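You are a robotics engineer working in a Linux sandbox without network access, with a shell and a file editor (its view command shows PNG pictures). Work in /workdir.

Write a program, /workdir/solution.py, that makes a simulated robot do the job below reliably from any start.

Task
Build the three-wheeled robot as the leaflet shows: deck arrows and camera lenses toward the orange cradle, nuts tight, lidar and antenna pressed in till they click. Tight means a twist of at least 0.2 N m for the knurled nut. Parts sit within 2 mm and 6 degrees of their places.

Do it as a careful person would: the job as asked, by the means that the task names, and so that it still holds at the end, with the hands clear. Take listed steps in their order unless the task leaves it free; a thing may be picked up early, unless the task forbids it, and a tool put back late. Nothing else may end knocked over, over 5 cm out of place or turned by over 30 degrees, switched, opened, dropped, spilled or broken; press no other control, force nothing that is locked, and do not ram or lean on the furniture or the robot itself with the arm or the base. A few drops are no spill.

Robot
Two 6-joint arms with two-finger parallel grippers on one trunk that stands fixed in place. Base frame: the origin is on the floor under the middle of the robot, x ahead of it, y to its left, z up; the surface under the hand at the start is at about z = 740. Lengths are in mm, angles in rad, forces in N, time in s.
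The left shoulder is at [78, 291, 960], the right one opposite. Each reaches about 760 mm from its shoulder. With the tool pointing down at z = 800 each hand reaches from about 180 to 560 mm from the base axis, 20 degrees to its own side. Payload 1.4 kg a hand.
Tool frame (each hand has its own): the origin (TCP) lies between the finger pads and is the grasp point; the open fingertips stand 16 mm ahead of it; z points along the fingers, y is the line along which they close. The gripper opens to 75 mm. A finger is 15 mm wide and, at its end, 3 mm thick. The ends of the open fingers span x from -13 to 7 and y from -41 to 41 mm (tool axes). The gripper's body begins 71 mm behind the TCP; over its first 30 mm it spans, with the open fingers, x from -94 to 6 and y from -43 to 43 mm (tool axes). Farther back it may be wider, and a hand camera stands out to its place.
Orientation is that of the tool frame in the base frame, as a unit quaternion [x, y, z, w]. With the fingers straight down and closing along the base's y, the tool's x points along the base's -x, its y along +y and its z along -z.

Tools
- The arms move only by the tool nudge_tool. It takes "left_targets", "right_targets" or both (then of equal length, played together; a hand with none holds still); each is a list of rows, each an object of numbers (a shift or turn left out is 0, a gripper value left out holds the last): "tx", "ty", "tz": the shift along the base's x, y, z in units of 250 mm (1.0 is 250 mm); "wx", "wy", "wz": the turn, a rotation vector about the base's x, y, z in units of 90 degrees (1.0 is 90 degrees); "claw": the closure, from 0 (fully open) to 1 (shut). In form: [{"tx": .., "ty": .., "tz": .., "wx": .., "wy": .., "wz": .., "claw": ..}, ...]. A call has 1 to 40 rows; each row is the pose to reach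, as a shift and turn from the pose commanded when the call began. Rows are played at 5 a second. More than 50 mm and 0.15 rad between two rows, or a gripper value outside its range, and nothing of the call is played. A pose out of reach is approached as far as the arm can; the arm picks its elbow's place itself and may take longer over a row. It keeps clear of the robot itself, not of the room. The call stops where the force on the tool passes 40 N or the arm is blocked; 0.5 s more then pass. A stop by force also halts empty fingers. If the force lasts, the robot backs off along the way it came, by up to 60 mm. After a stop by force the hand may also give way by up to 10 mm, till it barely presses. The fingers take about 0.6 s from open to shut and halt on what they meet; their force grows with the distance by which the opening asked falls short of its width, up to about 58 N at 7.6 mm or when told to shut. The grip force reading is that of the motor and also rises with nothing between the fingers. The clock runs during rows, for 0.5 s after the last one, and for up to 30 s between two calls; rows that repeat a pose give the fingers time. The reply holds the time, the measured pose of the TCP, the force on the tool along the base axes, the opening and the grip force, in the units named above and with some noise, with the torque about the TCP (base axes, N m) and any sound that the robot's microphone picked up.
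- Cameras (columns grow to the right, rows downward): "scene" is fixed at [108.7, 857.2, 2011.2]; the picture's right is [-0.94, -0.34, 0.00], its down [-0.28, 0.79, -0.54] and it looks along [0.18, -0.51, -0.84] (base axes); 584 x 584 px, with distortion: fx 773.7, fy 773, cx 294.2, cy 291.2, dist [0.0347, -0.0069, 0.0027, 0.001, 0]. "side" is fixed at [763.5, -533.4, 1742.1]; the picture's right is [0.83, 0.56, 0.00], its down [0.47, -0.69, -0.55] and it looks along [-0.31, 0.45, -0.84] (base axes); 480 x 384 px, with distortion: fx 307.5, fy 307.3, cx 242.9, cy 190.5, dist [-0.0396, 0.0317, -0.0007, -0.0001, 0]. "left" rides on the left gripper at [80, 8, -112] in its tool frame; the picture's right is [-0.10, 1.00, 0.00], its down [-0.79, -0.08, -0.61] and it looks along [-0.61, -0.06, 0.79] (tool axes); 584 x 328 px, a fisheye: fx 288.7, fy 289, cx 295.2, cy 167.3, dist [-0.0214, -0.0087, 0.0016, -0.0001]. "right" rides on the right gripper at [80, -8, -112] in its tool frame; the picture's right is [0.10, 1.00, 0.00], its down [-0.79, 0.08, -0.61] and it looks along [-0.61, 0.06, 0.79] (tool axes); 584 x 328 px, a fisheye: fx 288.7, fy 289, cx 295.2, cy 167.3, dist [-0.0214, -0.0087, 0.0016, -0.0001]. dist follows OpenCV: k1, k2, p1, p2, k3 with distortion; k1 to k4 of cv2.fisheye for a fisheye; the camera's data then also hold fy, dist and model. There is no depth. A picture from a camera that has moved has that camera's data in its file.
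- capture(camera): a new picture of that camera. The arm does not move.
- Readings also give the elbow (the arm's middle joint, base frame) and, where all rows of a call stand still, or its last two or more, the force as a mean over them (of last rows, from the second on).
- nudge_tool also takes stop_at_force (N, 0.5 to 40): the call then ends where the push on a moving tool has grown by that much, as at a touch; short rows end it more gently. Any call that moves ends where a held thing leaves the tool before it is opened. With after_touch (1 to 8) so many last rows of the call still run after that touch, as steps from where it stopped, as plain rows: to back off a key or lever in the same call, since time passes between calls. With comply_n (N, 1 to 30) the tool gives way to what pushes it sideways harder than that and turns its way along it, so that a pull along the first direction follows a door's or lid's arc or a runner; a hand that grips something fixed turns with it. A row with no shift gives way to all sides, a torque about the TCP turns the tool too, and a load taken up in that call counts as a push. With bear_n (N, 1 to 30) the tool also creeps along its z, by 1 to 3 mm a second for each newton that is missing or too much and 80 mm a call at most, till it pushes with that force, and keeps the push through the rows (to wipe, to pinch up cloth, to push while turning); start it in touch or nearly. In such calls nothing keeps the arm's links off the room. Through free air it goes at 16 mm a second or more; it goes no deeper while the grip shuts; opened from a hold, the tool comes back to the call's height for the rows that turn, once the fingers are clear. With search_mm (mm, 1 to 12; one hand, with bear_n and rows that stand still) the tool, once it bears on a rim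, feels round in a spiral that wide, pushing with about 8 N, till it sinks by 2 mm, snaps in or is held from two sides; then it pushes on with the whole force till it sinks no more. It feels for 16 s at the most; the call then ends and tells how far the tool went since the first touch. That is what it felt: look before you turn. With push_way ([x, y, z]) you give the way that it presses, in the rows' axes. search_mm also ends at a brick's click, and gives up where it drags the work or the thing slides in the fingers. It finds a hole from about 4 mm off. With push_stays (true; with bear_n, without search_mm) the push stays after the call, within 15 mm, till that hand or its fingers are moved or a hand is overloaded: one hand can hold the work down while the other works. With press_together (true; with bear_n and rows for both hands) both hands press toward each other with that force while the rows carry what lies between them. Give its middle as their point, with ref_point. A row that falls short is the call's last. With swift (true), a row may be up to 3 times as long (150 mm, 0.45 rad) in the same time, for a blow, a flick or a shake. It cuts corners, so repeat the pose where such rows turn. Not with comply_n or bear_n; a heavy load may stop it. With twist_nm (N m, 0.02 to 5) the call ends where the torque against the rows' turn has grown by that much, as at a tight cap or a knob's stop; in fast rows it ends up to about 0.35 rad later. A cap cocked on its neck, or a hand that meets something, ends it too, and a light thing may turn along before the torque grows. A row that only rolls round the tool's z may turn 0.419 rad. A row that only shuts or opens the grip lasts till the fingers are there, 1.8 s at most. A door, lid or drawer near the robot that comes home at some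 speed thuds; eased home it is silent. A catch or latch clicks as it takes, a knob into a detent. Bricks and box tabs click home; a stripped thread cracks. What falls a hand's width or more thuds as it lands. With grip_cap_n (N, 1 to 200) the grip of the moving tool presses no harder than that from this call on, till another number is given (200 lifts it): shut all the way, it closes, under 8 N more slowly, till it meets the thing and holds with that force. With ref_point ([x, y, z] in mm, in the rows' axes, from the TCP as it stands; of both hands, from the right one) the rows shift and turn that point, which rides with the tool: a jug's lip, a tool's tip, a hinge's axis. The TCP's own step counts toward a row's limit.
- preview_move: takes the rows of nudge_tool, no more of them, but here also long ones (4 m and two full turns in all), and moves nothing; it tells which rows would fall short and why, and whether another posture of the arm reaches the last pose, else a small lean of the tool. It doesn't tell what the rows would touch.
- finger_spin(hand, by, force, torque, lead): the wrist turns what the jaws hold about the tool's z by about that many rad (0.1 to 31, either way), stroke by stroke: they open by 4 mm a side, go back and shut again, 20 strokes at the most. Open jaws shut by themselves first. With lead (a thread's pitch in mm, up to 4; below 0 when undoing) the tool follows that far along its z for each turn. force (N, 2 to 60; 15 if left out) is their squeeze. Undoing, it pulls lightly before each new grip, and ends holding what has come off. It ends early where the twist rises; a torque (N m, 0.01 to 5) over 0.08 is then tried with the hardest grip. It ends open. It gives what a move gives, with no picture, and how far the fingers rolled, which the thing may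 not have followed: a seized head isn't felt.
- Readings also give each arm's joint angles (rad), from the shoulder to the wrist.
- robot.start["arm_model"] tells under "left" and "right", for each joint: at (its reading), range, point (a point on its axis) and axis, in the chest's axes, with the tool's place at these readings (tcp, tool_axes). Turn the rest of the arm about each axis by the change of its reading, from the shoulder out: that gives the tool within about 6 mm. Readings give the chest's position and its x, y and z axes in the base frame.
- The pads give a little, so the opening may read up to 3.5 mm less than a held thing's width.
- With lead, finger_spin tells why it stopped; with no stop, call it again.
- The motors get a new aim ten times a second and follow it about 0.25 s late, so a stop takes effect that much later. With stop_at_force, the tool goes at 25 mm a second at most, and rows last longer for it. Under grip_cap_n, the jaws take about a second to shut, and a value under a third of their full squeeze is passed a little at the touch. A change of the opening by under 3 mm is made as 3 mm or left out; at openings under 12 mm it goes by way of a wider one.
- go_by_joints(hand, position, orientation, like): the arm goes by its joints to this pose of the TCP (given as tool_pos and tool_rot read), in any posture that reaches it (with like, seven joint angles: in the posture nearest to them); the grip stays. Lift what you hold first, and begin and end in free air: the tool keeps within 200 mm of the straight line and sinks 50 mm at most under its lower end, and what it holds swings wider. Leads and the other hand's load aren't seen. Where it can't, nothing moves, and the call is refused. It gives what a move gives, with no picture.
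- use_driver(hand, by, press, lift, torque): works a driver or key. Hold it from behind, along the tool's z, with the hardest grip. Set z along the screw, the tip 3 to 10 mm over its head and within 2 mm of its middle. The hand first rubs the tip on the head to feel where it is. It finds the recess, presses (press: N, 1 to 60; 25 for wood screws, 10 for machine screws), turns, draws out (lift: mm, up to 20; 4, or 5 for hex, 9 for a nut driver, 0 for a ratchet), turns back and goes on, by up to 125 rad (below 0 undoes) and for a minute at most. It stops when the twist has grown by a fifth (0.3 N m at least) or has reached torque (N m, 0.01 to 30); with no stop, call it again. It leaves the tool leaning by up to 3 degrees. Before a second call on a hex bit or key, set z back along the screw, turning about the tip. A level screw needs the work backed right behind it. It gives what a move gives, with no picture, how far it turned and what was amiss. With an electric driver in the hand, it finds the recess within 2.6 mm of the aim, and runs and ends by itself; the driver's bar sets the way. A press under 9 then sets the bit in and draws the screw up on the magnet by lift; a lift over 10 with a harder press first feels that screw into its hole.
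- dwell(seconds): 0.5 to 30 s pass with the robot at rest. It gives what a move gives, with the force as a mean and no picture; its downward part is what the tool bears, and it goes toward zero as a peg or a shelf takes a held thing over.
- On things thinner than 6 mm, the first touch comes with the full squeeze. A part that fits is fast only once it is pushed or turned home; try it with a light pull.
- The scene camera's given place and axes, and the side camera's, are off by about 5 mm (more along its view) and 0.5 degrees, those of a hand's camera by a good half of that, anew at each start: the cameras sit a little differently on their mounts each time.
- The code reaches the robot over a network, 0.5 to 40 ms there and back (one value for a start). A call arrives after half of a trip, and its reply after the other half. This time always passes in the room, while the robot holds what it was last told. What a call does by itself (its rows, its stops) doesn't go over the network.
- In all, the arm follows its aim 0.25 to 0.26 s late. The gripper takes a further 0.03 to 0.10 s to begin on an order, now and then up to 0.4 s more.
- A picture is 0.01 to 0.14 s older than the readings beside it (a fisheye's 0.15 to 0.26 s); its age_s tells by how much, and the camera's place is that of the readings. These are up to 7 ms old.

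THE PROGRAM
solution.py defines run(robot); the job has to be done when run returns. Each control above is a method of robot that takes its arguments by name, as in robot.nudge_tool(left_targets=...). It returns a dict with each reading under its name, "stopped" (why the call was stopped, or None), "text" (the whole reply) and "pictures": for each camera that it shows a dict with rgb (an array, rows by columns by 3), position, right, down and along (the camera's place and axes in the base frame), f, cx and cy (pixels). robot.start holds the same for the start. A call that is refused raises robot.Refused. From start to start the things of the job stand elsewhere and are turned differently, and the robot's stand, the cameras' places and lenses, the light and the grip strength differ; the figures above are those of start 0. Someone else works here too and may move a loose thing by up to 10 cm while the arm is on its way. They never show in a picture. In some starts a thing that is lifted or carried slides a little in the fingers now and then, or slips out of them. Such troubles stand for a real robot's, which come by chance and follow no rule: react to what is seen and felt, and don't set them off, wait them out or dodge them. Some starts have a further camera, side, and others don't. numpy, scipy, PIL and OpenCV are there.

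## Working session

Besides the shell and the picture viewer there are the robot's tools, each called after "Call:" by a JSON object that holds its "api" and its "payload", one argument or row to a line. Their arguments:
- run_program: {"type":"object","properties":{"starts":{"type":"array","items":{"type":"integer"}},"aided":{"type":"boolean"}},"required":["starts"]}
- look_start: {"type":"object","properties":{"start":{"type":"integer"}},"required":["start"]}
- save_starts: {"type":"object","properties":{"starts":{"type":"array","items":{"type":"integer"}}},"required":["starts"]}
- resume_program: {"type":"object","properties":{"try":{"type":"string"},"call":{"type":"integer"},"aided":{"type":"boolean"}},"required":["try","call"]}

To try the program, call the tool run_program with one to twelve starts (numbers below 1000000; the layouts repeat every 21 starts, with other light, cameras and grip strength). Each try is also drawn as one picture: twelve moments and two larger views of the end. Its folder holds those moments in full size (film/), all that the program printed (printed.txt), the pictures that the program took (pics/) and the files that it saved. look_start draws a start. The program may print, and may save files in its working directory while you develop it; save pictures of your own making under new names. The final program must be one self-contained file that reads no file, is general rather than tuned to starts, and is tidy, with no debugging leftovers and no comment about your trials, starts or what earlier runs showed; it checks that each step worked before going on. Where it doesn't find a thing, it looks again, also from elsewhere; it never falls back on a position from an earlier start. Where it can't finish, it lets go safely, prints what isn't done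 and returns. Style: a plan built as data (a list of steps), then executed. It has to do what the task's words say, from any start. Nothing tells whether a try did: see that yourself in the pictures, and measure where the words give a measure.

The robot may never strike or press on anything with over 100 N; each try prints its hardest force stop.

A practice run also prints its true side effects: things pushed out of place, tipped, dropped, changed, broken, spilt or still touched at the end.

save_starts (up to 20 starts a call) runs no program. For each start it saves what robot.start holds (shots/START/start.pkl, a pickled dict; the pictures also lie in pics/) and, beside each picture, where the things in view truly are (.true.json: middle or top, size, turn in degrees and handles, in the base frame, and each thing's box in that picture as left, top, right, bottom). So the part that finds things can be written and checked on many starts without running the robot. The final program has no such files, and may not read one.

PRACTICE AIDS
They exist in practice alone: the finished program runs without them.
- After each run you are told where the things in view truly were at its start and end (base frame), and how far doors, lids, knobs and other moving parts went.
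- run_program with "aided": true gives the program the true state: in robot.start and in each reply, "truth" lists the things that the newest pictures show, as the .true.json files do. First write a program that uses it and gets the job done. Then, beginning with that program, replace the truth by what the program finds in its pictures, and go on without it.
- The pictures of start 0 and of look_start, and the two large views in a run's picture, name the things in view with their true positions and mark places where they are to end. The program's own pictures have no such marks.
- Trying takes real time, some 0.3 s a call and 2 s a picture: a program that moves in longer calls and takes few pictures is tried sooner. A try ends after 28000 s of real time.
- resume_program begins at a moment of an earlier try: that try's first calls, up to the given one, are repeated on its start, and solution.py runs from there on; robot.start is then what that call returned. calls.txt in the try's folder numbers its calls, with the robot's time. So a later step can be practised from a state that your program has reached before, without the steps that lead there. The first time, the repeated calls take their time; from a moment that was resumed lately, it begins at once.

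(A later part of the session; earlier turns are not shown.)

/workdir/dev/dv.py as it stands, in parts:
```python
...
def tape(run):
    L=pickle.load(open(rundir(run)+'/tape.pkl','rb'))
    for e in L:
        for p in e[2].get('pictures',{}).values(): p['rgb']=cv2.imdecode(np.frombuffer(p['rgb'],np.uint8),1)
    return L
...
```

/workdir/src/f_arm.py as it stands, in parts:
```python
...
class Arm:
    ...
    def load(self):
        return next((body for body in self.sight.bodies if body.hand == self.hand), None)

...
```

```bash
cd /workdir; ls runs | tail -8; sed -n '/def screw/,/def verify/p' tmp/src_ctx9a/j_hands.py; W=260 ./n 029 | sed -n '/STEP 13/,$p' | head -60
```

```text
024_start14
025_start14
026_start14
027_start11
028_start16
029_start16
030_start14
031_start13
    def screw(self, body, step):
        """Turns the nut down stroke by stroke. The pads squeeze it so lightly that they slip once it is tight."""
        arm, tools = self.planner.stroke(body, self.seat_frame(step))
        middle = len(tools) // 2
        park(self.rig.other(arm))

        def path(lift=0):
            return arm.joints_for(pose(at=self.sight.where(body)[:3, 3] + lift * UP) @ tools)

        self.reach(arm, body, inverse(self.sight.where(body)) @ arm.tool_at(path()[middle]), NUT_WIDTH)
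        opening, squeeze, advance, idle, twists = arm.opening, 2.0, PITCH / len(ROUND), [], [0]

        def twist():
            return self.rig.reply[arm.hand + "_ft_torque"][2] - np.median(idle or [0.15])

        arm.swing(path()[middle - 1::-1], opening)
        for count in range(int(8 / advance / (len(tools) - 1)) + 10):
            postures = path(-1)
            done = int(np.clip((self.height(body, step) - 0.3) / advance, 1, 1 if twists[-1] > 0.1 else len(tools) - 1))
            arm.swing(postures[1:done + 1], NUT_WIDTH - squeeze)
            while twist() < 0.11 and done < len(tools) - 1:
                note("creep", done, self.height(body, step) - done * advance, "M", self.rig.reply[arm.hand + "_ft_torque"])  #dbg
                done += 1
                arm.play(arm.lead(postures[done:done + 1])[0], {}, swift=True)
            note("turned", count, done, twist(), "M", self.rig.reply[arm.hand + "_ft_torque"], "F", self.rig.reply[arm.hand + "_force"], arm.opening, self.rig.reply[arm.hand + "_gripper_force"], "lag", np.degrees(arm.aim - arm.reading), "off", twist_between(arm.tool_at(path()[done]), arm.tool)[:3] @ arm.tool[:3, :3])  #dbg
            twists.append(twist())
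            if twists[-1] < 0.11:
                idle.append(self.rig.reply[arm.hand + "_ft_torque"][2])
                self.sight.nudge([body], -done * advance * UP, spread(0.01, 0.01, 0.2, 0.01, 0.01, 0.01))
            else:
                squeeze += 1.5
            if min(twists[-2:]) > TIGHT or squeeze > 12:
                break
            arm.swing(path()[done - 1::-1], opening)
            if count % 3 == 2:
                self.eyes.jostle(0.2, 0.4)
                self.sight.fit(self.eyes.shoot(arm.hand), body, 0.4)
                note("height", self.height(body, step))  #dbg
        if globals().get("after_screw"): after_screw(arm, path, done, opening)  #dbg
        arm.swing(path()[done:done + 1], opening)
        arm.rise(HOVER)
        self.eyes.jostle(0.7, 1.5)
        if min(twists[-2:]) < TIGHT and np.mean(sorted(twists)[-3:]) < TIGHT - 0.04:
            raise Trouble(f"the {body.name} does not get tight")
        self.verify(body, step, [arm.hand])

    def verify(self, body, step, cameras, height=0):
[650 1595s] === STEP 13 nut
[650 1595s] plan nut direct 2.47 best 2.47 pick 1.98 seat 1.56
[650 1595s] move right 26.20 True [489.6 -21.87 864.58] [ 7.18 22.65 136.77 26.14 -28.5 -98.76] [36.91 46.51 63.87 51.35 22.48 48.26]
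[658 1610s] pick miss [ 0.02 1.85 -0.21 -0.46 -0.14 0.17] above 18.80 opening 42.20
[660 1613s] gripped 25.70 26.20 56.50
[663 1620s] see (0.76) 0.49 0.75
[663 1620s] see (0.76) 0.64 0.74
[663 1620s] see (0.76) 0.66 0.74
[666 1635s] see (0.90) 1.35 0.86
[671 1646s] see (0.87 0.62) 0.67 0.73
[671 1646s] see (0.59 0.88) 0.63 0.71
[671 1646s] see (0.88 0.55) 0.91 0.69
[671 1646s] see (0.59 0.88) 0.81 0.71
[671 1646s] see (0.87 0.56) 0.83 0.69
[671 1647s] see (0.59 0.88) 0.90 0.71
[672 1652s] approach [-1.51 0.39 0.6 1.96 -3.13 -0. ] lean [ 1.91 -3.31 -0. ]
[673 1655s] rub 0 [-1.31 2.58 -0.1 1.99 -3.13 -0. ] swing 7 lag [ 0.38 1.58 -0.68 0.6 -0.18 -0.13]
[674 1665s] rub 1 [-0.98 -1.24 -0.95 1.99 -3.1 -0. ] swing 7.00 lag [-0.64 1.63 -0.82 0.74 -0.12 -0.03]
[675 1674s] rub 2 [-0.88 1.32 -0.9 2.04 -3.1 -0. ] swing 7.67 lag [ 0.6 1.76 -0.96 0.74 -0.11 -0.12]
[676 1686s] rub 3 [ 0.18 -1.6 -6.65 1.57 -2.67 -0. ] swing 8.85 lag [-0.84 0.65 -0.43 0.64 -0.12 0.27]
[682 1705s] verify 0.87 [-0.38 -0. 0.54 0.05 0.58 0. ] 0.88 [-0.46 0.06 0.59 0.13 0.69 0. ]
[690 1720s] pick miss [1.12 0.15 0.76 0.15 0.48 0.05] above 18.73 opening 42.20
[692 1755s] turned 0 10 -0.08 M (0.08 0.10 0.07) F (1.20 0.20 3.80) 25.70 11.10 lag [ 0.42 0.52 0.93 -0.25 0.67 1.24] off [-1.8 0.59 0.97]
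[694 1794s] turned 1 10 0.02 M (-0.01 0.08 0.09) F (-6.50 -5.80 -0.10) 25.70 12.00 lag [ 0.42 1.25 -0.8 1.18 0.9 2.26] off [-0.74 0.73 2.05]
[696 1836s] turned 2 10 -0.02 M (0.01 0.12 0.06) F (-6.30 -5.10 0.80) 26.10 13.90 lag [ 0.32 1.32 -0.72 0.91 1.29 2.06] off [0.8 0.51 0.53]
[699 1860s] height 5.04
[700 1884s] turned 3 10 0.00 M (0.05 0.09 0.07) F (-4.90 -5.80 -0.60) 25.70 9.30 lag [ 0.48 0.53 1.02 -0.15 0.96 2.14] off [-1.85 0.77 1.4 ]
[702 1930s] turned 4 10 0.00 M (-0.03 0.10 0.07) F (-5.70 -6.00 -0.20) 26.50 14.50 lag [ 0.33 0.29 1.11 -0.21 1.56 2.14] off [1.82 0.95 1.06]
[704 1968s] turned 5 10 0.02 M (0.04 0.04 0.09) F (-6.70 -5.60 0.00) 26.10 9.50 lag [ 0.43 1.35 -1.07 1.29 1.29 2.14] off [0.58 0.6 2.12]
[707 1988s] height 3.81
[708 2015s] turned 6 10 0.03 M (0.04 0.15 0.10) F (-6.90 -7.40 -0.40) 26.10 13.50 lag [ 0.36 2.19 -2.45 1.91 1.48 1.63] off [1.58 0.38 1.1 ]
[710 2061s] turned 7 10 -0.01 M (0.02 0.15 0.06) F (3.60 2.40 4.30) 25.70 14.30 lag [ 0.42 0.15 1.51 -0.61 0.49 1.11] off [-2.11 0.67 1.73]
[712 2106s] turned 8 10 0.00 M (-0.01 0.12 0.07) F (-5.50 -6.60 1.10) 26.50 15.00 lag [ 0.3 1.4 -1.16 1.27 1.3 2.26] off [1.64 0.46 1.54]
[715 2130s] height 2.61
[716 2153s] turned 9 10 0.02 M (0.01 0.09 0.09) F (-5.60 -7.80 0.60) 25.70 14.20 lag [ 0.53 1.6 -1.2 1.34 0.99 2.13] off [-1.48 0.52 1.78]
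[718 2186s] turned 10 10 -0.03 M (0.00 0.11 0.04) F (-5.30 -4.30 0.10) 26.50 14.80 lag [ 0.17 1.14 -0.66 0.81 1.27 1.94] off [2.62 0.47 0.97]
[720 2221s] turned 11 10 0.01 M (0.00 0.08 0.08) F (-7.10 -5.60 -0.30) 26.10 16.00 lag [ 0.28 1.37 -0.83 0.94 1.45 2.05] off [1.59 0.49 0.31]
[723 2237s] height 1.51
[724 2257s] turned 12 10 0.04 M (0.05 0.10 0.11) F (-6.80 -6.50 0.40) 25.70 9.80 lag [ 0.42 1.53 -1.09 1.14 1.48 2.06] off [0.9 0.38 1.13]
[726 2304s] turned 13 10 0.03 M (-0.04 0.12 0.10) F (-6.90 -7.00 -0.20) 26.50 14.80 lag [ 0.34 1.83 -1.8 1.69 1.19 2.31] off [0.53 0.28 0.99]
[728 2348s] creep 9 0.30 M (-0.02 0.04 0.06)
[729 2359s] turned 14 10 -0.03 M (0.02 0.09 0.05) F (-5.40 -5.50 -0.20) 25.70 9.00 lag [ 0.37 1.61 -1.19 1.44 1.17 2.77] off [-0.22 0.69 0.5 ]
[732 2382s] height 0.25
[733 2393s] creep 1 0.21 M (0.02 -0.05 0.06)
[734 2401s] creep 2 0.17 M (0.09 0.04 0.05)
[735 2411s] creep 3 0.13 M (-0.03 -0.02 0.07)
[736 2421s] creep 4 0.09 M (0.01 -0.03 0.08)
[737 2429s] creep 5 0.05 M (-0.04 0.01 0.06)
[738 2438s] creep 6 0.00 M (0.09 -0.05 0.04)
[739 2445s] creep 7 -0.04 M (0.03 0.08 0.05)
[740 2452s] creep 8 -0.08 M (0.00 0.04 0.11)
[741 2460s] creep 9 -0.12 M (0.00 0.08 0.10)
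[742 2468s] turned 15 10 0.00 M (0.01 0.11 0.07) F (-4.60 -5.40 0.00) 26.50 14.20 lag [ 0.39 1.17 -0.74 1.44 1.87 4.38] off [2.18 0.86 1.62]
[743 2474s] TEXT (right hand out of reach, approached as far as the arm can: row 1 (row 1: the arm can't take that pose from this posture; short by 0.0 mm and 0.052 rad))
[743 2474s] TROUBLE the right arm was stopped: right hand out of reach, approached as far as the arm can
[747 2481s] plan nut direct 3.54 best 3.54 pick 2.53 seat 2.05
[747 2481s] move right 26.20 True [489.64 -22.17 864.54] [-17.8 30.16 123.05 30.26 24.65 95.87] [ 32.15 47.3 61.92 49.95 -5.35 -11.15]
[756 2494s] pick miss [ 0.23 -0.9 -0.25 0.21 -0.01 -0.1 ] above 18.98 opening 42.20
[758 2495s] gripped 25.70 26.20 57.40
[761 2501s] see (0.94) 1.56 0.89
```

```bash
cd /workdir; cat src/a_math.py; cat tmp/q.py tmp/q2.py tmp/rt.py
```

```text
"""Builds the three-wheeled robot of the leaflet with two soft arms.

Every part has a model of convex solids. Fitting these models to the edges in the pictures tells where
the parts are and, in the same filter, how far the arms truly are from their readings. A planner picks
hand and grasp so that both the pick and the seat can be reached, by way of the bench where need be.
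PLAN lists the leaflet's steps; each is checked by eye and by feel before the next one begins.
Lengths are in mm, angles in rad unless a name or a call says degrees.
"""
import itertools
from contextlib import suppress
from dataclasses import dataclass

import cv2
import numpy as np
from numpy import radians
from numpy.lib.stride_tricks import sliding_window_view
from numpy.linalg import norm
from scipy.spatial import ConvexHull
from scipy.spatial.distance import cdist
from scipy.spatial.transform import Rotation

BENCH = 740.0
UP = np.array([0.0, 0.0, 1.0])
HANDS = ("left", "right")


# ---------------------------------------------------------------- poses

def pose(rotation=np.eye(3), at=(0, 0, 0)):
    rotation, at = np.asarray(rotation, float), np.asarray(at, float)
    out = np.zeros(np.broadcast_shapes(rotation.shape[:-2], at.shape[:-1]) + (4, 4))
    out[..., :3, :3], out[..., :3, 3], out[..., 3, 3] = rotation, at, 1
    return out


def turn(axis, angle):
    """The pose (or poses) turned about x, y or z."""
    angle = np.asarray(angle, float)
    i, j = {"x": (1, 2), "y": (2, 0), "z": (0, 1)}[axis]
    out = np.tile(np.eye(4), angle.shape + (1, 1))
    out[..., i, i] = out[..., j, j] = np.cos(angle)
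    out[..., j, i], out[..., i, j] = np.sin(angle), -np.sin(angle)
    return out


def shift(x=0.0, y=0.0, z=0.0):
    return pose(at=np.stack(np.broadcast_arrays(x, y, z), -1))


def inverse(frame):
    back = np.swapaxes(frame[..., :3, :3], -1, -2)
    return pose(back, -(back @ frame[..., :3, 3:])[..., 0])


def carry(frame, points):
    """Points of a frame (or of each of several) in the frame's parent."""
    return np.asarray(points, float) @ np.swapaxes(frame[..., :3, :3], -1, -2) + (
        frame[..., None, :3, 3] if frame.ndim > 2 else frame[:3, 3])


def spin(vector):
    return Rotation.from_rotvec(vector).as_matrix()


def twisted(frame, twist):
    """The frame shifted by twist[:3] and turned about its own origin by twist[3:], in its parent's axes."""
    return pose(spin(twist[..., 3:]) @ frame[:3, :3], frame[:3, 3] + twist[..., :3])


def twist_between(start, end):
    return np.r_[end[:3, 3] - start[:3, 3], Rotation.from_matrix(end[:3, :3] @ start[:3, :3].T).as_rotvec()]


def twist_at(offset):
    """Takes a twist to a point that lies at this offset from the twist's own."""
    out = np.eye(6)
    out[:3, 3:] = np.cross(np.eye(3), offset).T
    return out


def twist_axes(frame):
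    return np.kron(np.eye(2), frame[:3, :3])


def unit(vectors):
    return vectors / np.maximum(norm(vectors, axis=-1, keepdims=True), 1e-12)


def spread(*sigmas):
    """Covariance of a pose from its spread in x, y, z (mm) and about x, y, z (degrees)."""
    return np.diag(np.r_[sigmas[:3], radians(sigmas[3:])] ** 2)


# ---------------------------------------------------------------- arm geometry

SIDE = {"left": -1, "right": 1}
JOINT_LOW = np.array([-2.55, -1.535, 0.035, -1.535, -1.535, -2.059])
JOINT_HIGH = np.array([2.55, 2.059, 3.054, 1.535, 1.535, 2.059])
LINKS = np.array([(0, 0, 0), (20, 0, 0), (0, 0, 264), (-60, 0, 245), (0, 0, 74), (0, 0, 0), (44, 0, 166.3)], float)
JOINT_AXES = "zyyyxz"


def arm_base(hand):
    return np.array([60.0, -300.0 * SIDE[hand], 960.0])


def arm_frames(hand, joints):
    """The frames of the six joints and of the tool."""
    frame, frames = pose(at=arm_base(hand)), []
    for k, axis in enumerate(JOINT_AXES):
        frame = frame @ pose(at=LINKS[k]) @ turn(axis, joints[..., k])
        frames.append(frame)
    return frames + [frame @ pose(at=LINKS[6])]


def tool_at(hand, joints):
    return arm_frames(hand, joints)[-1]


def jacobian(hand, joints, point):
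    frames = arm_frames(hand, joints)
    axes = np.array([frame[:3, "xyz".index(axis)] for frame, axis in zip(frames, JOINT_AXES)])
    levers = point - np.array([frame[:3, 3] for frame in frames[:6]])
    return np.vstack([np.cross(axes, levers).T, axes.T])


def joints_for(hand, tool):
    """Joint angles for tool poses; nan where the arm is too short."""
    wrist = tool[..., :3, 3] - tool[..., :3, :3] @ LINKS[6] - arm_base(hand)
    heading = np.arctan2(wrist[..., 1], wrist[..., 0])
    m = turn("z", -heading) @ tool
    pitch = np.arctan2(m[..., 0, 2], m[..., 2, 2]) % (2 * np.pi)
    out = np.hypot(wrist[..., 0], wrist[..., 1]) - LINKS[1, 0] - LINKS[4, 2] * np.sin(pitch)
    high = wrist[..., 2] - LINKS[4, 2] * np.cos(pitch)
    upper, fore = norm(LINKS[2]), norm(LINKS[3])
    cosine = (out ** 2 + high ** 2 - upper ** 2 - fore ** 2) / (2 * upper * fore)
    bend = np.arccos(np.where(abs(cosine) <= 1, cosine, np.nan))
    shoulder = np.arctan2(out, high) - np.arctan2(fore * np.sin(bend), upper + fore * np.cos(bend))
    elbow = bend + np.arctan2(-LINKS[3, 0], LINKS[3, 2])
    return np.stack([heading, shoulder, elbow, pitch - shoulder - elbow,
                     -np.arcsin(np.clip(m[..., 1, 2], -1, 1)), np.arctan2(m[..., 1, 0], m[..., 1, 1])], -1)


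def gravity_load(hand, joints):
    """Roughly the arm's own weight on each joint, N m."""
    frames = arm_frames(hand, joints)
    masses = [(1, 1.4, (0, 0, 132)), (2, 1.0, (-45, 0, 125)), (3, 0.45, (45, 0, 65)), (5, 0.9, (3, 0, 50))]
    load = np.zeros(6)
    for link, mass, middle in masses:
        load[:link + 1] -= 0.00981 * mass * jacobian(hand, joints, carry(frames[link], middle))[2, :link + 1]
    return load


import pickle,sys,glob,numpy as np
np.set_printoptions(precision=3,suppress=True,linewidth=200)
d=sorted(glob.glob(f'runs/{sys.argv[1]}*'))[-1]
log=pickle.load(open(d+'/tape.pkl','rb'))
for i in map(int,sys.argv[3:]):
    name,kw,r,dt=log[i]; h=sys.argv[2]
    print(i,name,{k:v for k,v in kw.items() if not k.endswith('targets')}, np.array(r.get(h+'_joint angles',[])), r.get(h+'_ft_torque'),r.get(h+'_force'), r.get(h+'_gripper_width'))
    for row in kw.get(h+'_targets',[])[:4]: print('    ',np.array([row[k] for k in ('tx','ty','tz')])*250,np.array([row[k] for k in ('wx','wy','wz')])*90,row.get('claw'))
print(log[int(sys.argv[-1])][2].get('text'))
import pickle,sys,glob,numpy as np
d=sorted(glob.glob(f'runs/{sys.argv[1]}*'))[-1]
log=pickle.load(open(d+'/tape.pkl','rb')); h=sys.argv[2]
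for a in sys.argv[3:]:
  lo,hi=map(int,a.split('-'))
  for i in range(lo,hi+1):
    name,kw,r,dt=log[i]
    if name!='capture': print(i,name[:5],len(kw.get(h+'_targets',[])),r.get(h+'_tool_pos'),'F',r.get(h+'_force'),'M',r.get(h+'_ft_torque'),r.get(h+'_gripper_width'))
import pickle,sys,glob,numpy as np
d=sorted(glob.glob(f'runs/{sys.argv[1]}*'))[-1]
log=pickle.load(open(d+'/tape.pkl','rb'))
a,b=int(sys.argv[2]),int(sys.argv[3]); step=int(sys.argv[4]) if len(sys.argv)>4 else 1
last=0; acc=[]
for i,(name,kw,r,dt) in enumerate(log):
    t=r.get('t',last)
    if a<=i<b:
        rows=max([len(v) for k,v in kw.items() if k.endswith('targets')] or [0])
        acc.append((t-last,dt,name=='capture',dt*(name=='capture')))
        if step==1: print(i,name[:7],rows,'sim %.2f real %.1f'%(t-last,dt),'ratio %.1f'%(dt/max(t-last,.01)), 'j6',r.get('right_joint angles',[0]*7)[6])
        elif len(acc)==step:
            s=np.sum(acc,0); print(i,'sim %.0f real %.0f pics %d pic-time %.0f ratio %.2f'%(s[0],s[1],s[2],s[3],(s[1]-s[3])/s[0])); acc=[]
    last=t
```

```bash
cd /workdir; W=260 ./n 031 | sed -n '/STEP 13/,$p' | head -50; python - <<'E'
import pickle,glob,numpy as np
np.set_printoptions(precision=1,suppress=True,linewidth=200)
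log=pickle.load(open(glob.glob('runs/031*')[0]+'/tape.pkl','rb'))
for i,(name,kw,r,dt) in enumerate(log):
    if kw.get('swift'):
        print(i,r['t'],dt,r['left_tool_pos'],r['left_force'],r['left_ft_torque'],r['left_gripper_width'],np.degrees(r['left_joint angles']),r['stopped'])
        for row in kw['left_targets']: print('    ',np.array([row[k] for k in ('tx','ty','tz')])*250,np.array([row[k] for k in ('wx','wy','wz')])*90,row.get('claw'))
E
```

```text
[145 246s] === STEP 13
[145 246s] plan nut direct 3.49 best 3.49 pick 1.99 seat 1.66
[145 246s] move left 26.20 True [588.96 79.12 864.71] [-29.05 24.48 140.85 -13.94 -25.51 -37.98] [-23.16 49.41 62.62 31.88 -4.34 -6.61]
[154 257s] pick miss [ 1.13 -0.73 0.57 -0.06 0.31 0.11] above 18.89 opening 42.20
[156 259s] gripped 25.40 26.20 53.20
[159 264s] see (0.89) 1.01 0.87
[162 270s] see (0.90) 0.26 0.89
[167 280s] see (0.85 0.85) 1.23 0.81
[168 282s] approach [-0.61 1.17 4.14 -1.36 -3.9 0. ] lean [-1.01 -3.69 0. ]
[169 284s] rub 0 [-2.32 1.94 -0.96 -0.97 -3.23 0. ] swing 7 lag [ 0.53 1.5 -0.54 0.69 0.16 -0.11]
[170 286s] rub 1 [-2.29 -0.04 -1.02 -1.02 -3.21 0. ] swing 7.00 lag [-0.5 1.75 -0.69 0.69 0.06 -0.13]
[171 288s] rub 2 [-2.2 1.78 -1.03 -1.02 -3.22 0. ] swing 8.41 lag [ 0.65 1.74 -0.84 0.71 0.05 -0.13]
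[172 290s] rub 3 [-2.12 -0.07 -0.81 -0.99 -3.23 0. ] swing 9.88 lag [-0.74 1.74 -0.91 0.63 0.15 -0.1 ]
[173 293s] rub 4 [-1.82 2.19 -1.12 -0.94 -3.19 0. ] swing 11.34 lag [ 0.91 1.61 -0.87 0.52 0.17 -0.12]
[174 296s] rub 5 [-0.94 -1.04 -1.39 -0.88 -3.24 0. ] swing 12.64 lag [-0.87 1.53 -0.71 0.44 0.34 -0.1 ]
[175 299s] rub 6 [-0.39 4.08 -1.53 -1.11 -3.21 0. ] swing 13.54 lag [ 0.87 1.66 -0.78 0.51 -0.08 -0.11]
[176 301s] rub 7 [-0.36 -0.88 -5.21 -0.89 -2.97 0. ] swing 13.69 lag [-1.05 1.28 -0.8 0.53 0.15 -0.11]
[182 307s] verify 0.86 [ 0.07 0.09 0.44 0.2 0.28 -0. ] 0.86 [ 0.03 0.11 0.55 0.28 0.41 -0. ]
[191 317s] pick miss [ 2.29 0.69 0.04 -0.05 0.32 -0.04] above 20.59 opening 42.20
[193 321s] turned 1 0.06 h 6.24 M (-0.02 -0.01 0.12) F (8.20 -3.60 -1.50) 25.70 15.10 lag [-0.41 -2.02 1.34 -0.46 1. 2.59] off [-8.14 0.3 5.97]
[194 331s] TEXT (stopped in row 35 (left hand): the held thing left the tool; the commanded pose is now the measured one)
[194 331s] TROUBLE the left arm was stopped: stopped in row 35 (left hand): the held thing left the tool; the commanded pose is now the measured one
[201 340s] relocate (nut) ([588.66 79.17 862.56])
[277 445s] TROUBLE the nut is not on its stud
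[277 445s] Traceback (most recent call last):
 File "solution.py", line 2590, in run
 try: dev_main(_TAPE)
 ~~~~~~~~^^^^^^^
 File "solution.py", line 2612, in dev_main
 note("=== STEP", k); hands.place(PLAN[k]); checkpoint(eyes)
 ~~~~~~~~~~~^^^^^^^^^
 File "solution.py", line 2497, in place
 raise Trouble(f"the {KINDS[step.kind].name} could not be fitted")
<run_path>.Trouble: the nut could not be fitted

192 345.7 1.4268574714660645 [587.6, 78.4, 877.9] [4.6, -5.7, -0.2] [0.03, -0.02, 0.06] 42.1 [ 35.2  49.1   0.   76.5  11.6 146.9  42.8] None
     [ 2.2 -6.5  5.7] [-0.5  0.5  1. ] None
     [ 1.4 -8.6  4.8] [-0.6  1.1  2.4] None
     [  0.6 -10.7   5.8] [ 0.2  0.5 24.5] 0.43866666666666665
     [  0.4 -12.2   8.1] [ 1.1 -0.5 47.1] None
     [  0.7 -12.4  11.6] [ 2. -2. 69.] None
     [  1.5 -18.5  33.5] [-0.6 -0.4 67.4] None
     [ 5.3 -7.9 31.2] [-1.  -1.  53.3] 0.43866666666666665
     [ 5.3 -7.9 31.2] [-1.  -1.  53.3] None
193 348.3 2.163800001144409 [596.0, 81.9, 882.2] [8.2, -3.6, -1.5] [-0.02, -0.01, 0.12] 25.7 [ 34.4  49.2   0.   76.   10.1 146.8  43.5] None
     [ -1.2  -8.2 -17.3] [ 0.5  1.  -0.3] None
     [ -1.  -13.1 -21.4] [ 0.9  1.3 -1.1] None
     [ -4.9  -5.1 -19.3] [ 2.8  0.7 15.6] 0.43866666666666665
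     [ -4.9  -5.1 -19.3] [ 2.8  0.7 15.6] None
     [ -4.9  -5.1 -19.3] [ 2.8  0.7 15.6] 0.6773333333333333
     [ -4.2 -11.2   2.6] [-0.   0.9 13.9] None
     [-0.2 -0.6  0.3] [ 0.   0.1 -0.2] 0.6773333333333333
     [-0.2 -0.6  0.3] [ 0.   0.1 -0.2] None
194 357.2 10.460858821868896 [595.8, 91.3, 870.5] [2.8, -1.2, 0.5] [0.16, 0.02, 0.02] 24.2 [ 16.4  38.4   0.  102.5 -24.   70.7  -7.8] stopped in row 35 (left hand): the held thing left the tool; the commanded pose is now the measured one
     [ 3.1 -2.6  4.3] [-1.7 -1.6  0.7] None
     [ -4.3 -10.   -1.7] [ 0.  -0.1 -2.3] None
     [-0.6  1.7 -2.2] [  0.3  -1.  -20.2] 0.6773333333333333
     [-1.   4.2 -2.1] [  0.8  -1.7 -40.3] None
     [-0.8  6.8 -1.7] [  1.3  -2.3 -60.3] None
     [ -0.7   9.1 -26.6] [ -0.2   0.8 -80.5] None
     [ -0.2  10.6 -24.2] [  -1.2   -0.2 -100.6] None
     [  0.1  11.  -20.8] [  -2.4   -1.9 -119.9] None
     [0.9 4.6 0.6] [   0.9   -1.2 -118.2] None
     [-0.3  3.6 -1.8] [  1.   -1.8 -96.8] 0.43866666666666665
     [-2.1  1.7 -2.1] [  0.6  -2.1 -74.2] None
     [-3.7 -0.8 -1.9] [  0.1  -2.2 -51.6] None
     [ -4.7  -2.8 -27.1] [  0.7   1.7 -28.9] None
     [ -5.   -4.3 -24.8] [ 1.6  1.4 -6.3] None
     [ -4.7  -4.5 -21.3] [ 2.8  0.6 15.8] None
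     [ 0.3 -0.6  0.3] [-0.1  0.7 13.9] None
     [-0.2  0.5 -2. ] [ 0.1 -0.4 -7.6] 0.6773333333333333
     [-0.9  2.9 -2.2] [  0.6  -1.4 -30.2] None
     [-0.9  6.  -1.9] [  1.2  -2.1 -52.8] None
     [ -0.8   8.6 -27. ] [ -0.    1.1 -75.5] None
     [ -0.3  10.5 -24.6] [ -1.   -0.1 -98.1] None
     [  0.1  11.  -20.8] [  -2.4   -1.9 -119.9] None
     [0.9 4.6 0.6] [   0.9   -1.2 -118.2] None
     [-0.3  3.6 -1.8] [  1.   -1.8 -96.8] 0.43866666666666665
     [-2.1  1.7 -2.1] [  0.6  -2.1 -74.2] None
     [-3.7 -0.8 -1.9] [  0.1  -2.2 -51.6] None
     [ -4.7  -2.8 -27.1] [  0.7   1.7 -28.9] None
     [ -5.   -4.3 -24.8] [ 1.6  1.4 -6.3] None
     [ -4.7  -4.5 -21.3] [ 2.8  0.6 15.8] None
     [ 0.3 -0.6  0.3] [-0.1  0.7 13.9] None
     [-0.2  0.5 -2. ] [ 0.1 -0.4 -7.6] 0.6773333333333333
     [-0.9  2.9 -2.2] [  0.6  -1.4 -30.2] None
     [-0.9  6.  -1.9] [  1.2  -2.1 -52.8] None
     [ -0.8   8.6 -27. ] [ -0.    1.1 -75.5] None
     [ -0.3  10.5 -24.6] [ -1.   -0.1 -98.1] None
     [  0.1  11.  -20.8] [  -2.4   -1.9 -119.9] None
     [0.9 4.6 0.6] [   0.9   -1.2 -118.2] None
     [-0.3  3.6 -1.8] [  1.   -1.8 -96.8] 0.43866666666666665
     [-2.1  1.7 -2.1] [  0.6  -2.1 -74.2] None
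     [-3.7 -0.8 -1.9] [  0.1  -2.2 -51.6] None
```

```bash
cd /workdir; ls runs; for r in runs/0{14,15,16,17,18,19,20,21,22,23,24,25,26,27,28,29,30,31}*; do echo "== $r: $(head -c 300 $r/printed.txt | tr '\n' '|')"; head -2 $r/notes.txt | cut -c1-150; done; head -5 runs/029*/calls.txt; ls runs/029*
```

```text
003_start21
004_start0
005_start12
006_start9
007_start38
008_start38
009_start17
010_start10
010_start2
010_start7
011_start10
011_start2
012_start0
012_start10
012_start12
012_start13
012_start3
012_start5
012_start7
012_start9
013_start14
014_start14
015_start14
016_start14
017_start14
018_start14
019_start14
020_start14
021_start14
022_start14
023_start14
024_start14
025_start14
026_start14
027_start11
028_start16
029_start16
030_start14
031_start13
== runs/014_start14: calls 74 pics 24 real 278s in calls 193s|
[57 87s]    fit left chassis 0.86 137 (3.24 8473.98) moved [-0.66  0.12  0.41  0.03  0.09 -0.05] sd [0.86 0.83 0.54 0.17 0.18 0.12]
[57 87s]    fit left drive 0.53 188 (1.83 11951.02) moved [-0.25  0.06 -0.14 -0.02  0.01 -0.03] sd [0.29 0.2  0.44 0.55 0.36 0.17]
== runs/015_start14: , f"done {k}")|    ~~~~~~~~~~~^^^^^^|  File "solution.py", line 2067, in place|    body = min((body for body in self.eyes.parts(step.kind) if not body.seated),|               key=lambda body: norm((self.sight.where(body) - self.seat_frame(step))[:3, 3]))|ValueError: min() iterable argument is empty|
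[41 50s] === STEP 0 drive
[41 50s] plan drive direct 0.66 best 0.66 pick 0.25 seat 0.66
== runs/016_start14: , pace, **options)|    ~~~~~~~~~^^^^^^^^^^^^^^^^^^^^^^^^^^^^^^^^^^^|  File "solution.py", line 1269, in send|    raise Trouble(f"the {self.hand} arm was stopped: {reply['stopped'] or short[0]}")|<run_path>.Trouble: the right arm was stopped: right hand out of reach, approached as far as the arm can|
[71 34s] === STEP 1 drive
[71 35s] plan drive direct 3.18 best 3.18 pick 2.03 seat 0.63
== runs/017_start14: in place|    elif self.seat(move.arm, step, move):|         ~~~~~~~~~^^^^^^^^^^^^^^^^^^^^^^|  File "solution.py", line 2065, in seat|    raise Trouble(f"the {KINDS[step.kind].name} is not held so that it reaches its seat")|<run_path>.Trouble: the short spacer is not held so that it reaches its seat|
[138 76s] === STEP 3 short
[138 80s] plan short direct 1.27 best 1.27 pick 0.35 seat 0.93
== runs/018_start14: calls 379 pics 86 real 769s in calls 684s|
[138 3s] === STEP 3 short
[138 6s] plan short direct 1.27 best 1.27 pick 0.35 seat 0.93
== runs/019_start14: calls 50 pics 6 real 661s in calls 136s|
[517 522s] plan nut direct 2.74 best 2.74 pick 2.25 seat 1.99
[517 522s] move right 26.20 True [488.09 -21.22 858.02] [-10.79  37.1  108.53  36.02 -13.03 -97.94] [ 33.45  56.05  45.34  68.37 -10.47 -40.64]
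== runs/020_start14: calls 46 pics 12 real 83s in calls 71s|
[41 4s] plan nut direct 2.56 best 2.56 pick 2.44 seat 1.25
[41 4s] move right 26.20 True [488.03 -21.24 858.02] [ -10.57   37.22  107.99   36.89  -11.89 -100.18] [ 33.33  55.31  46.31  67.86 -10.27 -40.55]
== runs/021_start14: reach|    travel(arm, arm.joints_for(backed(goal(), HOVER)), opening)|    ~~~~~~^^^^^^^^^^^^^^^^^^^^^^^^^^^^^^^^^^^^^^^^^^^^^^^^^^^^^|  File "solution.py", line 1506, in travel|    raise Trouble(f"the {arm.hand} arm does not reach that far")|<run_path>.Trouble: the right arm does not reach that far|
[41 4s] plan nut direct 2.72 best 2.72 pick 2.44 seat 1.50
[41 4s] move right 26.20 True [488.03 -21.24 864.02] [ -10.57   37.22  107.99   36.89  -11.89 -100.18] [33.47 53.46 48.61 63.79  0.55  3.5 ]
== runs/022_start14: ^^^^^^^^^^^^^^^^^^^^|  File "solution.py", line 1270, in send|    raise Trouble(f"the {self.hand} arm was stopped: {reply['stopped'] or short[0]}")|<run_path>.Trouble: the right arm was stopped: stopped in row 30 (right hand): the held thing left the tool; the commanded pose is now the measured one|
[41 4s] plan nut direct 2.72 best 2.72 pick 2.44 seat 1.50
[41 4s] move right 26.20 True [488.03 -21.24 864.02] [ -10.57   37.22  107.99   36.89  -11.89 -100.18] [33.47 53.46 48.61 63.79  0.55  3.5 ]
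== runs/023_start14: ^^^^^^^^^^^^^^^^^^^^|  File "solution.py", line 1290, in play|    raise Trouble(f"the {self.hand} arm was stopped: {reply['stopped'] or short[0]}")|<run_path>.Trouble: the right arm was stopped: stopped in row 13 (right hand): the held thing left the tool; the commanded pose is now the measured one|
[41 3s] plan nut direct 2.75 best 2.75 pick 2.44 seat 1.52
[41 3s] move right 26.20 True [488.03 -21.24 864.72] [ -10.57   37.22  107.99   36.89  -11.89 -100.18] [33.47 53.47 48.43 63.96  0.55  3.5 ]
== runs/024_start14: calls 319 pics 47 real 423s in calls 407s|
[41 3s] plan nut direct 2.75 best 2.75 pick 2.44 seat 1.52
[41 3s] move right 26.20 True [488.03 -21.24 864.72] [ -10.57   37.22  107.99   36.89  -11.89 -100.18] [33.47 53.47 48.43 63.96  0.55  3.5 ]
== runs/025_start14: calls 207 pics 32 real 382s in calls 367s|
[41 3s] === STEP 17
[41 3s] plan lidar direct 0.35 best 0.35 pick 0.35 seat 0.35
== runs/026_start14: Trying again: the lidar does not click.|Trying again: the lidar does not click.|Trying again: the fingers do not get down beside the antenna.|Trying again: the antenna does not click.|calls 356 pics 46 real 516s in calls 488s|
[42 5s] probe [0.32 0.66 0.92 0.69 0.75 0.75]
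[43 6s] probe [-0.34 -0.88 -1.17 -0.85 -1.03 -0.75]
== runs/027_start11: Trying again: the right arm was stopped: right hand out of reach, approached as far as the arm can.|Trying again: the short spacer does not sit right.|Trying again: the right arm was stopped: right hand out of reach, approached as far as the arm can.|Trying again: the right arm was stopped: right ha
[6 13s]    fit left station 0.73 320 (2.46 7449.52) moved [-2.25 -0.19 -1.03 -1.05  1.48  2.48] sd [43.76 42.34 16.34  2.51  2.7   8.43]
[6 13s]    fit right station 0.68 320 (2.12 8180.75) moved [-25.94  -9.06  -6.77  -0.88   1.59   0.69] sd [28.09 26.36 14.95  2.5   2.7   3.56]
== runs/028_start16: Trying again: the left arm was stopped: left hand out of reach, approached as far as the arm can.|Trying again: the left arm was stopped: left hand out of reach, approached as far as the arm can.|Trying again: the left arm was stopped: left hand out of reach, approached as far as the arm can.|Trying
[6 15s]    fit left station 0.78 320 (1.73 7723.47) moved [-2.74  5.5   8.37  0.25 -1.37 -0.6 ] sd [43.61 42.   15.63  2.48  2.71  8.43]
[6 15s]    fit right station 0.61 320 (1.64 8145.10) moved [ 2.07  5.4   3.17  0.26 -0.46  1.78] sd [28.2  25.93 14.39  2.48  2.71  3.58]
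== runs/029_start16: Trying again: the left arm does not reach that far.|Trying again: the battery does not sit right.|Trying again: the battery does not sit right.|Trying again: the battery does not sit right.|Trying again: the right arm was stopped: right hand out of reach, approached as far as the arm can.|Trying aga
[6 13s]    fit left station 0.69 320 (1.68 7717.77) moved [-2.06  3.27  5.36  0.18 -1.53 -0.65] sd [43.66 42.19 15.68  2.49  2.7   8.43]
[6 14s]    fit right station 0.61 320 (1.64 8134.57) moved [ 1.38  4.72  3.78  0.03 -0.42  1.88] sd [28.19 26.07 14.49  2.47  2.71  3.58]
== runs/030_start14: calls 21 pics 0 real 39s in calls 38s|
[0 0s] [[ 10.87  20.31  85.69  69.81 -24.68 -78.02]
 [ 11.71  14.64  93.6   57.   -19.97 -50.51]
== runs/031_start13: Trying again: the left arm was stopped: stopped in row 35 (left hand): the held thing left the tool; the commanded pose is now the measured one.|Trying again: the nut is not on its stud.|n.py", line 2612, in dev_main|    note("=== STEP", k); hands.place(PLAN[k]); checkpoint(eyes)|                   
[6 7s]    fit left station 0.82 320 (3.33 6876.17) moved [ 0.96  1.19 -6.04 -0.05  1.57  0.71] sd [43.21 43.13 17.25  2.5   2.7   8.43]
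[6 8s]    fit right station 0.75 320 (2.10 4969.18) moved [ 3.23 22.68 33.48  4.01 -2.09 -1.01] sd [28.61 28.45 20.68  2.49  2.68  3.56]
1 4.8 s nudge_tool
2 5.9 s dwell
3 5.9 s capture
4 8.7 s nudge_tool
5 9.7 s dwell
calls.txt
film
film.png
notes.txt
pics
printed.txt
solution.py
state_168.bin
state_206.bin
state_246.bin
state_284.bin
state_322.bin
state_356.bin
state_395.bin
state_515.bin
state_550.bin
state_583.bin
state_61.bin
state_620.bin
state_650.bin
state_91.bin
tape.pkl
```

```bash
cd /workdir; W=200 ./n 019 | head -50; tail -3 runs/018*/calls.txt; sed -n '515,522p' runs/019*/calls.txt; sed -n '136,142p' runs/018*/calls.txt;  sed -n '136,142p' runs/019*/calls.txt
```

```text
/workdir/runs/019_start14
[517 522s] plan nut direct 2.74 best 2.74 pick 2.25 seat 1.99
[517 522s] move right 26.20 True [488.09 -21.22 858.02] [-10.79 37.1 108.53 36.02 -13.03 -97.94] [ 33.45 56.05 45.34 68.37 -10.47 -40.64]
[518 525s] TEXT (stops so far: 1, the hardest at 103 N)
[519 526s] TEXT (stops so far: 1, the hardest at 103 N)
[521 527s] TEXT (stops so far: 1, the hardest at 103 N)
[522 528s] TEXT (stops so far: 1, the hardest at 103 N)
[524 529s] TEXT (stops so far: 1, the hardest at 103 N)
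[525 530s] TEXT (stops so far: 1, the hardest at 103 N)
[525 530s] pick miss [ 0.76 -0.6 0.36 -0.16 0.41 -0.17] above 18.29 opening 36.20
[525 530s] pick miss [ 0.76 -0.6 0.36 -0.16 0.41 -0.17]
[526 530s] TEXT (stops so far: 1, the hardest at 103 N)
[527 531s] TEXT (stops so far: 1, the hardest at 103 N)
[527 531s] gripped 25.70 26.20 50.40
[528 533s] TEXT (stops so far: 1, the hardest at 103 N)
[529 533s] TEXT (stops so far: 1, the hardest at 103 N)
[531 538s] TEXT (stops so far: 1, the hardest at 103 N)
[532 539s] TEXT (stops so far: 1, the hardest at 103 N)
[534 542s] TEXT (left hand out of reach, approached as far as the arm can: row 10 (row 10: joint 4 at its end (1 is at the shoulder); short by 19.0 mm and 0.017 rad) stops so far: 1, the hardest at 10
[535 545s] TEXT (stops so far: 1, the hardest at 103 N)
[536 547s] TEXT (stops so far: 1, the hardest at 103 N)
[538 552s] TEXT (stops so far: 1, the hardest at 103 N)
[539 554s] TEXT (stops so far: 1, the hardest at 103 N)
[540 556s] TEXT (stops so far: 1, the hardest at 103 N)
[541 558s] TEXT (stops so far: 1, the hardest at 103 N)
[541 558s] approach [-5.9 1.88 8.39 2.72 -3.93 -0. ] lean [ 1.92 -3.3 -0. ]
[541 558s] checkpoint approached
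[542 562s] TEXT (stops so far: 1, the hardest at 103 N)
[542 562s] rub 0 [-5.68 2.36 8.59 2.81 -3.94 -0. ] swing 7 lag [ 0.05 6.28 -7.46 3.71 1.95 -1.41]
[543 564s] TEXT (stops so far: 1, the hardest at 103 N)
[543 564s] rub 1 [-5.79 0.95 8.42 3.14 -3.55 -0. ] swing 7.00 lag [-1.15 6.23 -7.51 3.46 2.57 -1.42]
[544 567s] TEXT (stops so far: 1, the hardest at 103 N)
[544 567s] rub 2 [-5.85 1.97 8.49 3.18 -3.47 -0. ] swing 8.64 lag [ 0.4 6.47 -7.73 3.36 2.65 -1.4 ]
[545 570s] TEXT (stops so far: 1, the hardest at 103 N)
[545 570s] rub 3 [-5.64 0.63 8.48 3.26 -3.26 -0. ] swing 10.43 lag [-1.4 6.38 -7.58 3.01 2.85 -1.35]
[546 573s] TEXT (stops so far: 1, the hardest at 103 N)
[546 573s] rub 4 [-5.27 3.27 8.22 3.16 -3.34 -0. ] swing 12.09 lag [ 0.54 6.65 -7.78 3.01 2.58 -1.41]
[547 576s] TEXT (stops so far: 1, the hardest at 103 N)
[547 576s] rub 5 [-5.72 0.68 8.27 3.57 -3.02 -0. ] swing 13.24 lag [-1.57 6.95 -8.23 3.01 3.26 -1.41]
[548 580s] TEXT (stops so far: 1, the hardest at 103 N)
[548 580s] rub 6 [-5.38 3.8 8.36 2.83 -3.28 -0. ] swing 14.40 lag [ 0.64 6.61 -7.81 2.48 2.24 -1.41]
[549 583s] TEXT (stops so far: 1, the hardest at 103 N)
[549 583s] rub 7 [-5.58 0.52 7.76 3.77 -2.67 -0. ] swing 15.00 lag [-1.62 7.19 -8.44 2.67 3.64 -1.36]
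[550 588s] TEXT (stops so far: 1, the hardest at 103 N)
[550 588s] rub 8 [-5.21 4.21 7.46 2.61 -2.99 -0. ] swing 15.00 lag [ 0.65 6.55 -7.55 1.82 2.22 -1.52]
[551 593s] TEXT (stops so far: 1, the hardest at 103 N)
[551 593s] rub 9 [-5.45 0.97 7.2 3.41 -2.27 -0. ] swing 15.00 lag [-1.7 7.2 -7.64 1.57 3.55 -1.41]
[552 597s] TEXT (stops so far: 1, the hardest at 103 N)
[552 597s] rub 10 [-5.25 4.65 7. 2.6 -2.77 -0. ] swing 15.00 lag [ 0.65 7.35 -7.77 1.49 2.33 -1.52]
[553 601s] TEXT (stops so far: 1, the hardest at 103 N)
515 817.3 s dwell
516 817.3 s capture
517 817.5 s capture
515 794.5 s dwell
516 794.5 s capture
517 794.7 s capture
518 802.5 s nudge_tool
519 803.5 s dwell
520 803.5 s capture
521 805.0 s nudge_tool
522 806.0 s dwell
136 208.6 s nudge_tool
137 209.6 s dwell
138 209.6 s capture
139 221.6 s nudge_tool
140 225.7 s nudge_tool
141 226.7 s dwell
142 226.7 s capture
136 208.6 s nudge_tool
137 209.6 s dwell
138 209.6 s capture
139 221.6 s nudge_tool
140 225.7 s nudge_tool
141 226.7 s dwell
142 226.7 s capture
```

View /workdir/runs/019_start14/film.png

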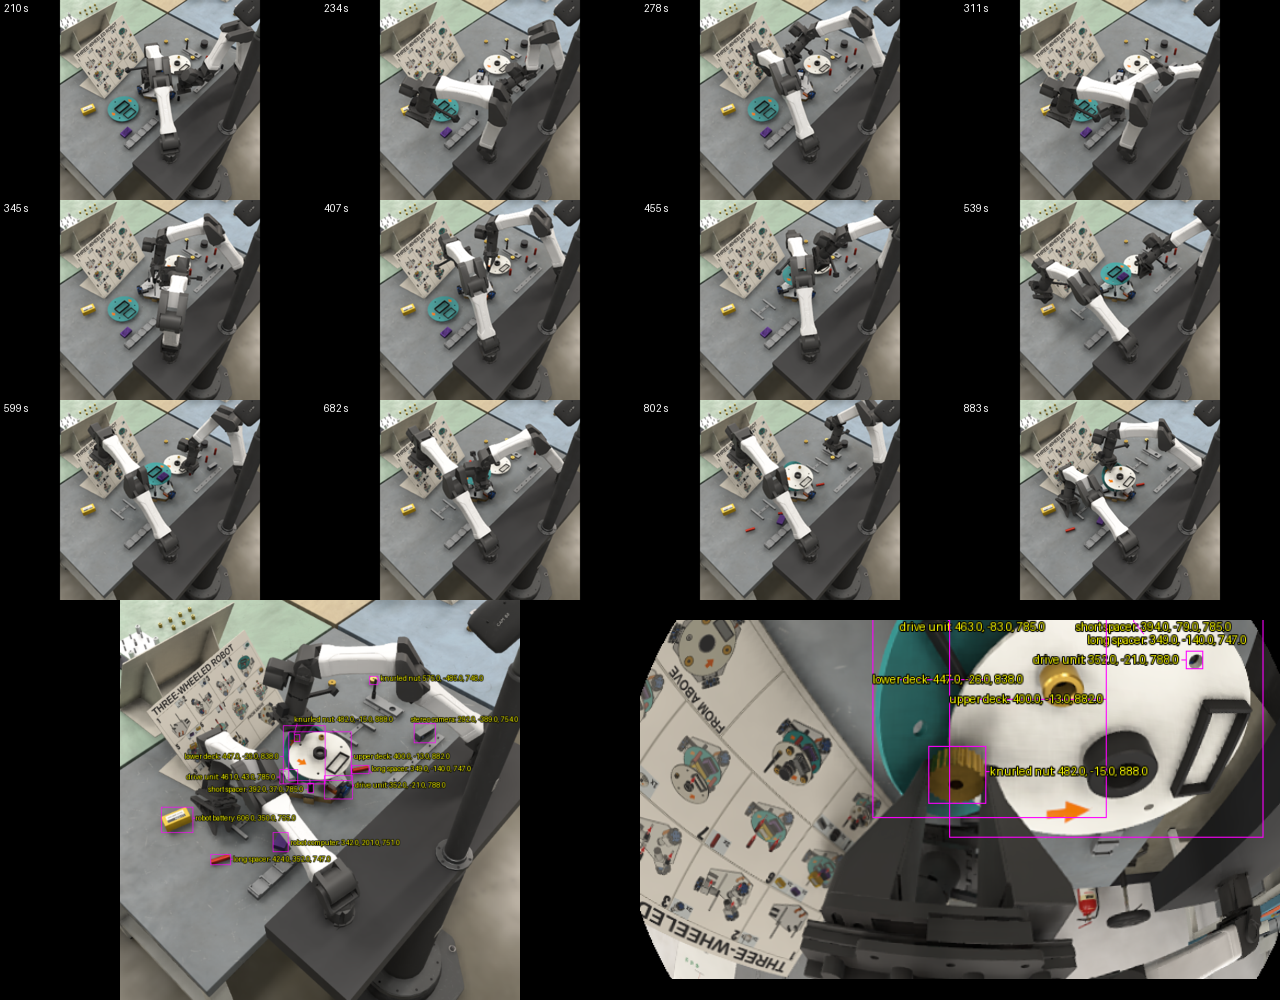

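```bash
cd /workdir; python - <<'E'
import glob
a=[l.split() for l in open(glob.glob('runs/018*')[0]+'/calls.txt')]
b=[l.split() for l in open(glob.glob('runs/019*')[0]+'/calls.txt')]
last=0
for x,y in zip(a,b):
    try: d=float(x[1])-float(y[1])
    except: print(x,y); continue
    if abs(d-last)>0.15: print(x,y,round(d,1))
    last=d
E
grep -n "resum" -i runs/019*/calls.txt runs/018*/calls.txt | head; W=160 ./n 018 | grep -n "STEP\|TROUBLE\|relocate" | head -30
```

```text
['324', '506.6', 's', 'nudge_tool'] ['324', '506.0', 's', 'nudge_tool'] 0.6
['334', '518.0', 's', 'nudge_tool'] ['334', '517.8', 's', 'nudge_tool'] 0.2
['349', '537.9', 's', 'nudge_tool'] ['349', '537.5', 's', 'nudge_tool'] 0.4
['357', '547.7', 's', 'nudge_tool'] ['357', '547.6', 's', 'nudge_tool'] 0.1
['361', '557.5', 's', 'nudge_tool'] ['361', '554.0', 's', 'nudge_tool'] 3.5
['365', '564.1', 's', 'nudge_tool'] ['365', '560.4', 's', 'nudge_tool'] 3.7
['369', '567.0', 's', 'nudge_tool'] ['369', '562.9', 's', 'nudge_tool'] 4.1
['379', '580.4', 's', 'nudge_tool'] ['379', '576.7', 's', 'nudge_tool'] 3.7
['384', '595.8', 's', 'nudge_tool'] ['384', '588.9', 's', 'nudge_tool'] 6.9
['400', '621.8', 's', 'nudge_tool'] ['400', '610.9', 's', 'nudge_tool'] 10.9
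['430', '678.2', 's', 'nudge_tool'] ['430', '663.1', 's', 'nudge_tool'] 15.1
['434', '692.0', 's', 'nudge_tool'] ['434', '673.5', 's', 'nudge_tool'] 18.5
['443', '702.4', 's', 'nudge_tool'] ['443', '683.7', 's', 'nudge_tool'] 18.7
['470', '760.3', 's', 'nudge_tool'] ['470', '738.6', 's', 'nudge_tool'] 21.7
['481', '774.4', 's', 'nudge_tool'] ['481', '753.0', 's', 'nudge_tool'] 21.4
['502', '802.1', 's', 'nudge_tool'] ['502', '779.4', 's', 'nudge_tool'] 22.7
2:[138 3s] === STEP 3 short
23:[180 79s] === STEP 4 short
48:[239 178s] === STEP 5 short
63:[274 237s] === STEP 6 lower
80:[310 286s] === STEP 7 computer
92:[341 328s] === STEP 8 battery
108:[383 416s] === STEP 9 long
121:[415 503s] === STEP 10 long
135:[450 608s] === STEP 11 long
148:[485 705s] === STEP 12 upper
```

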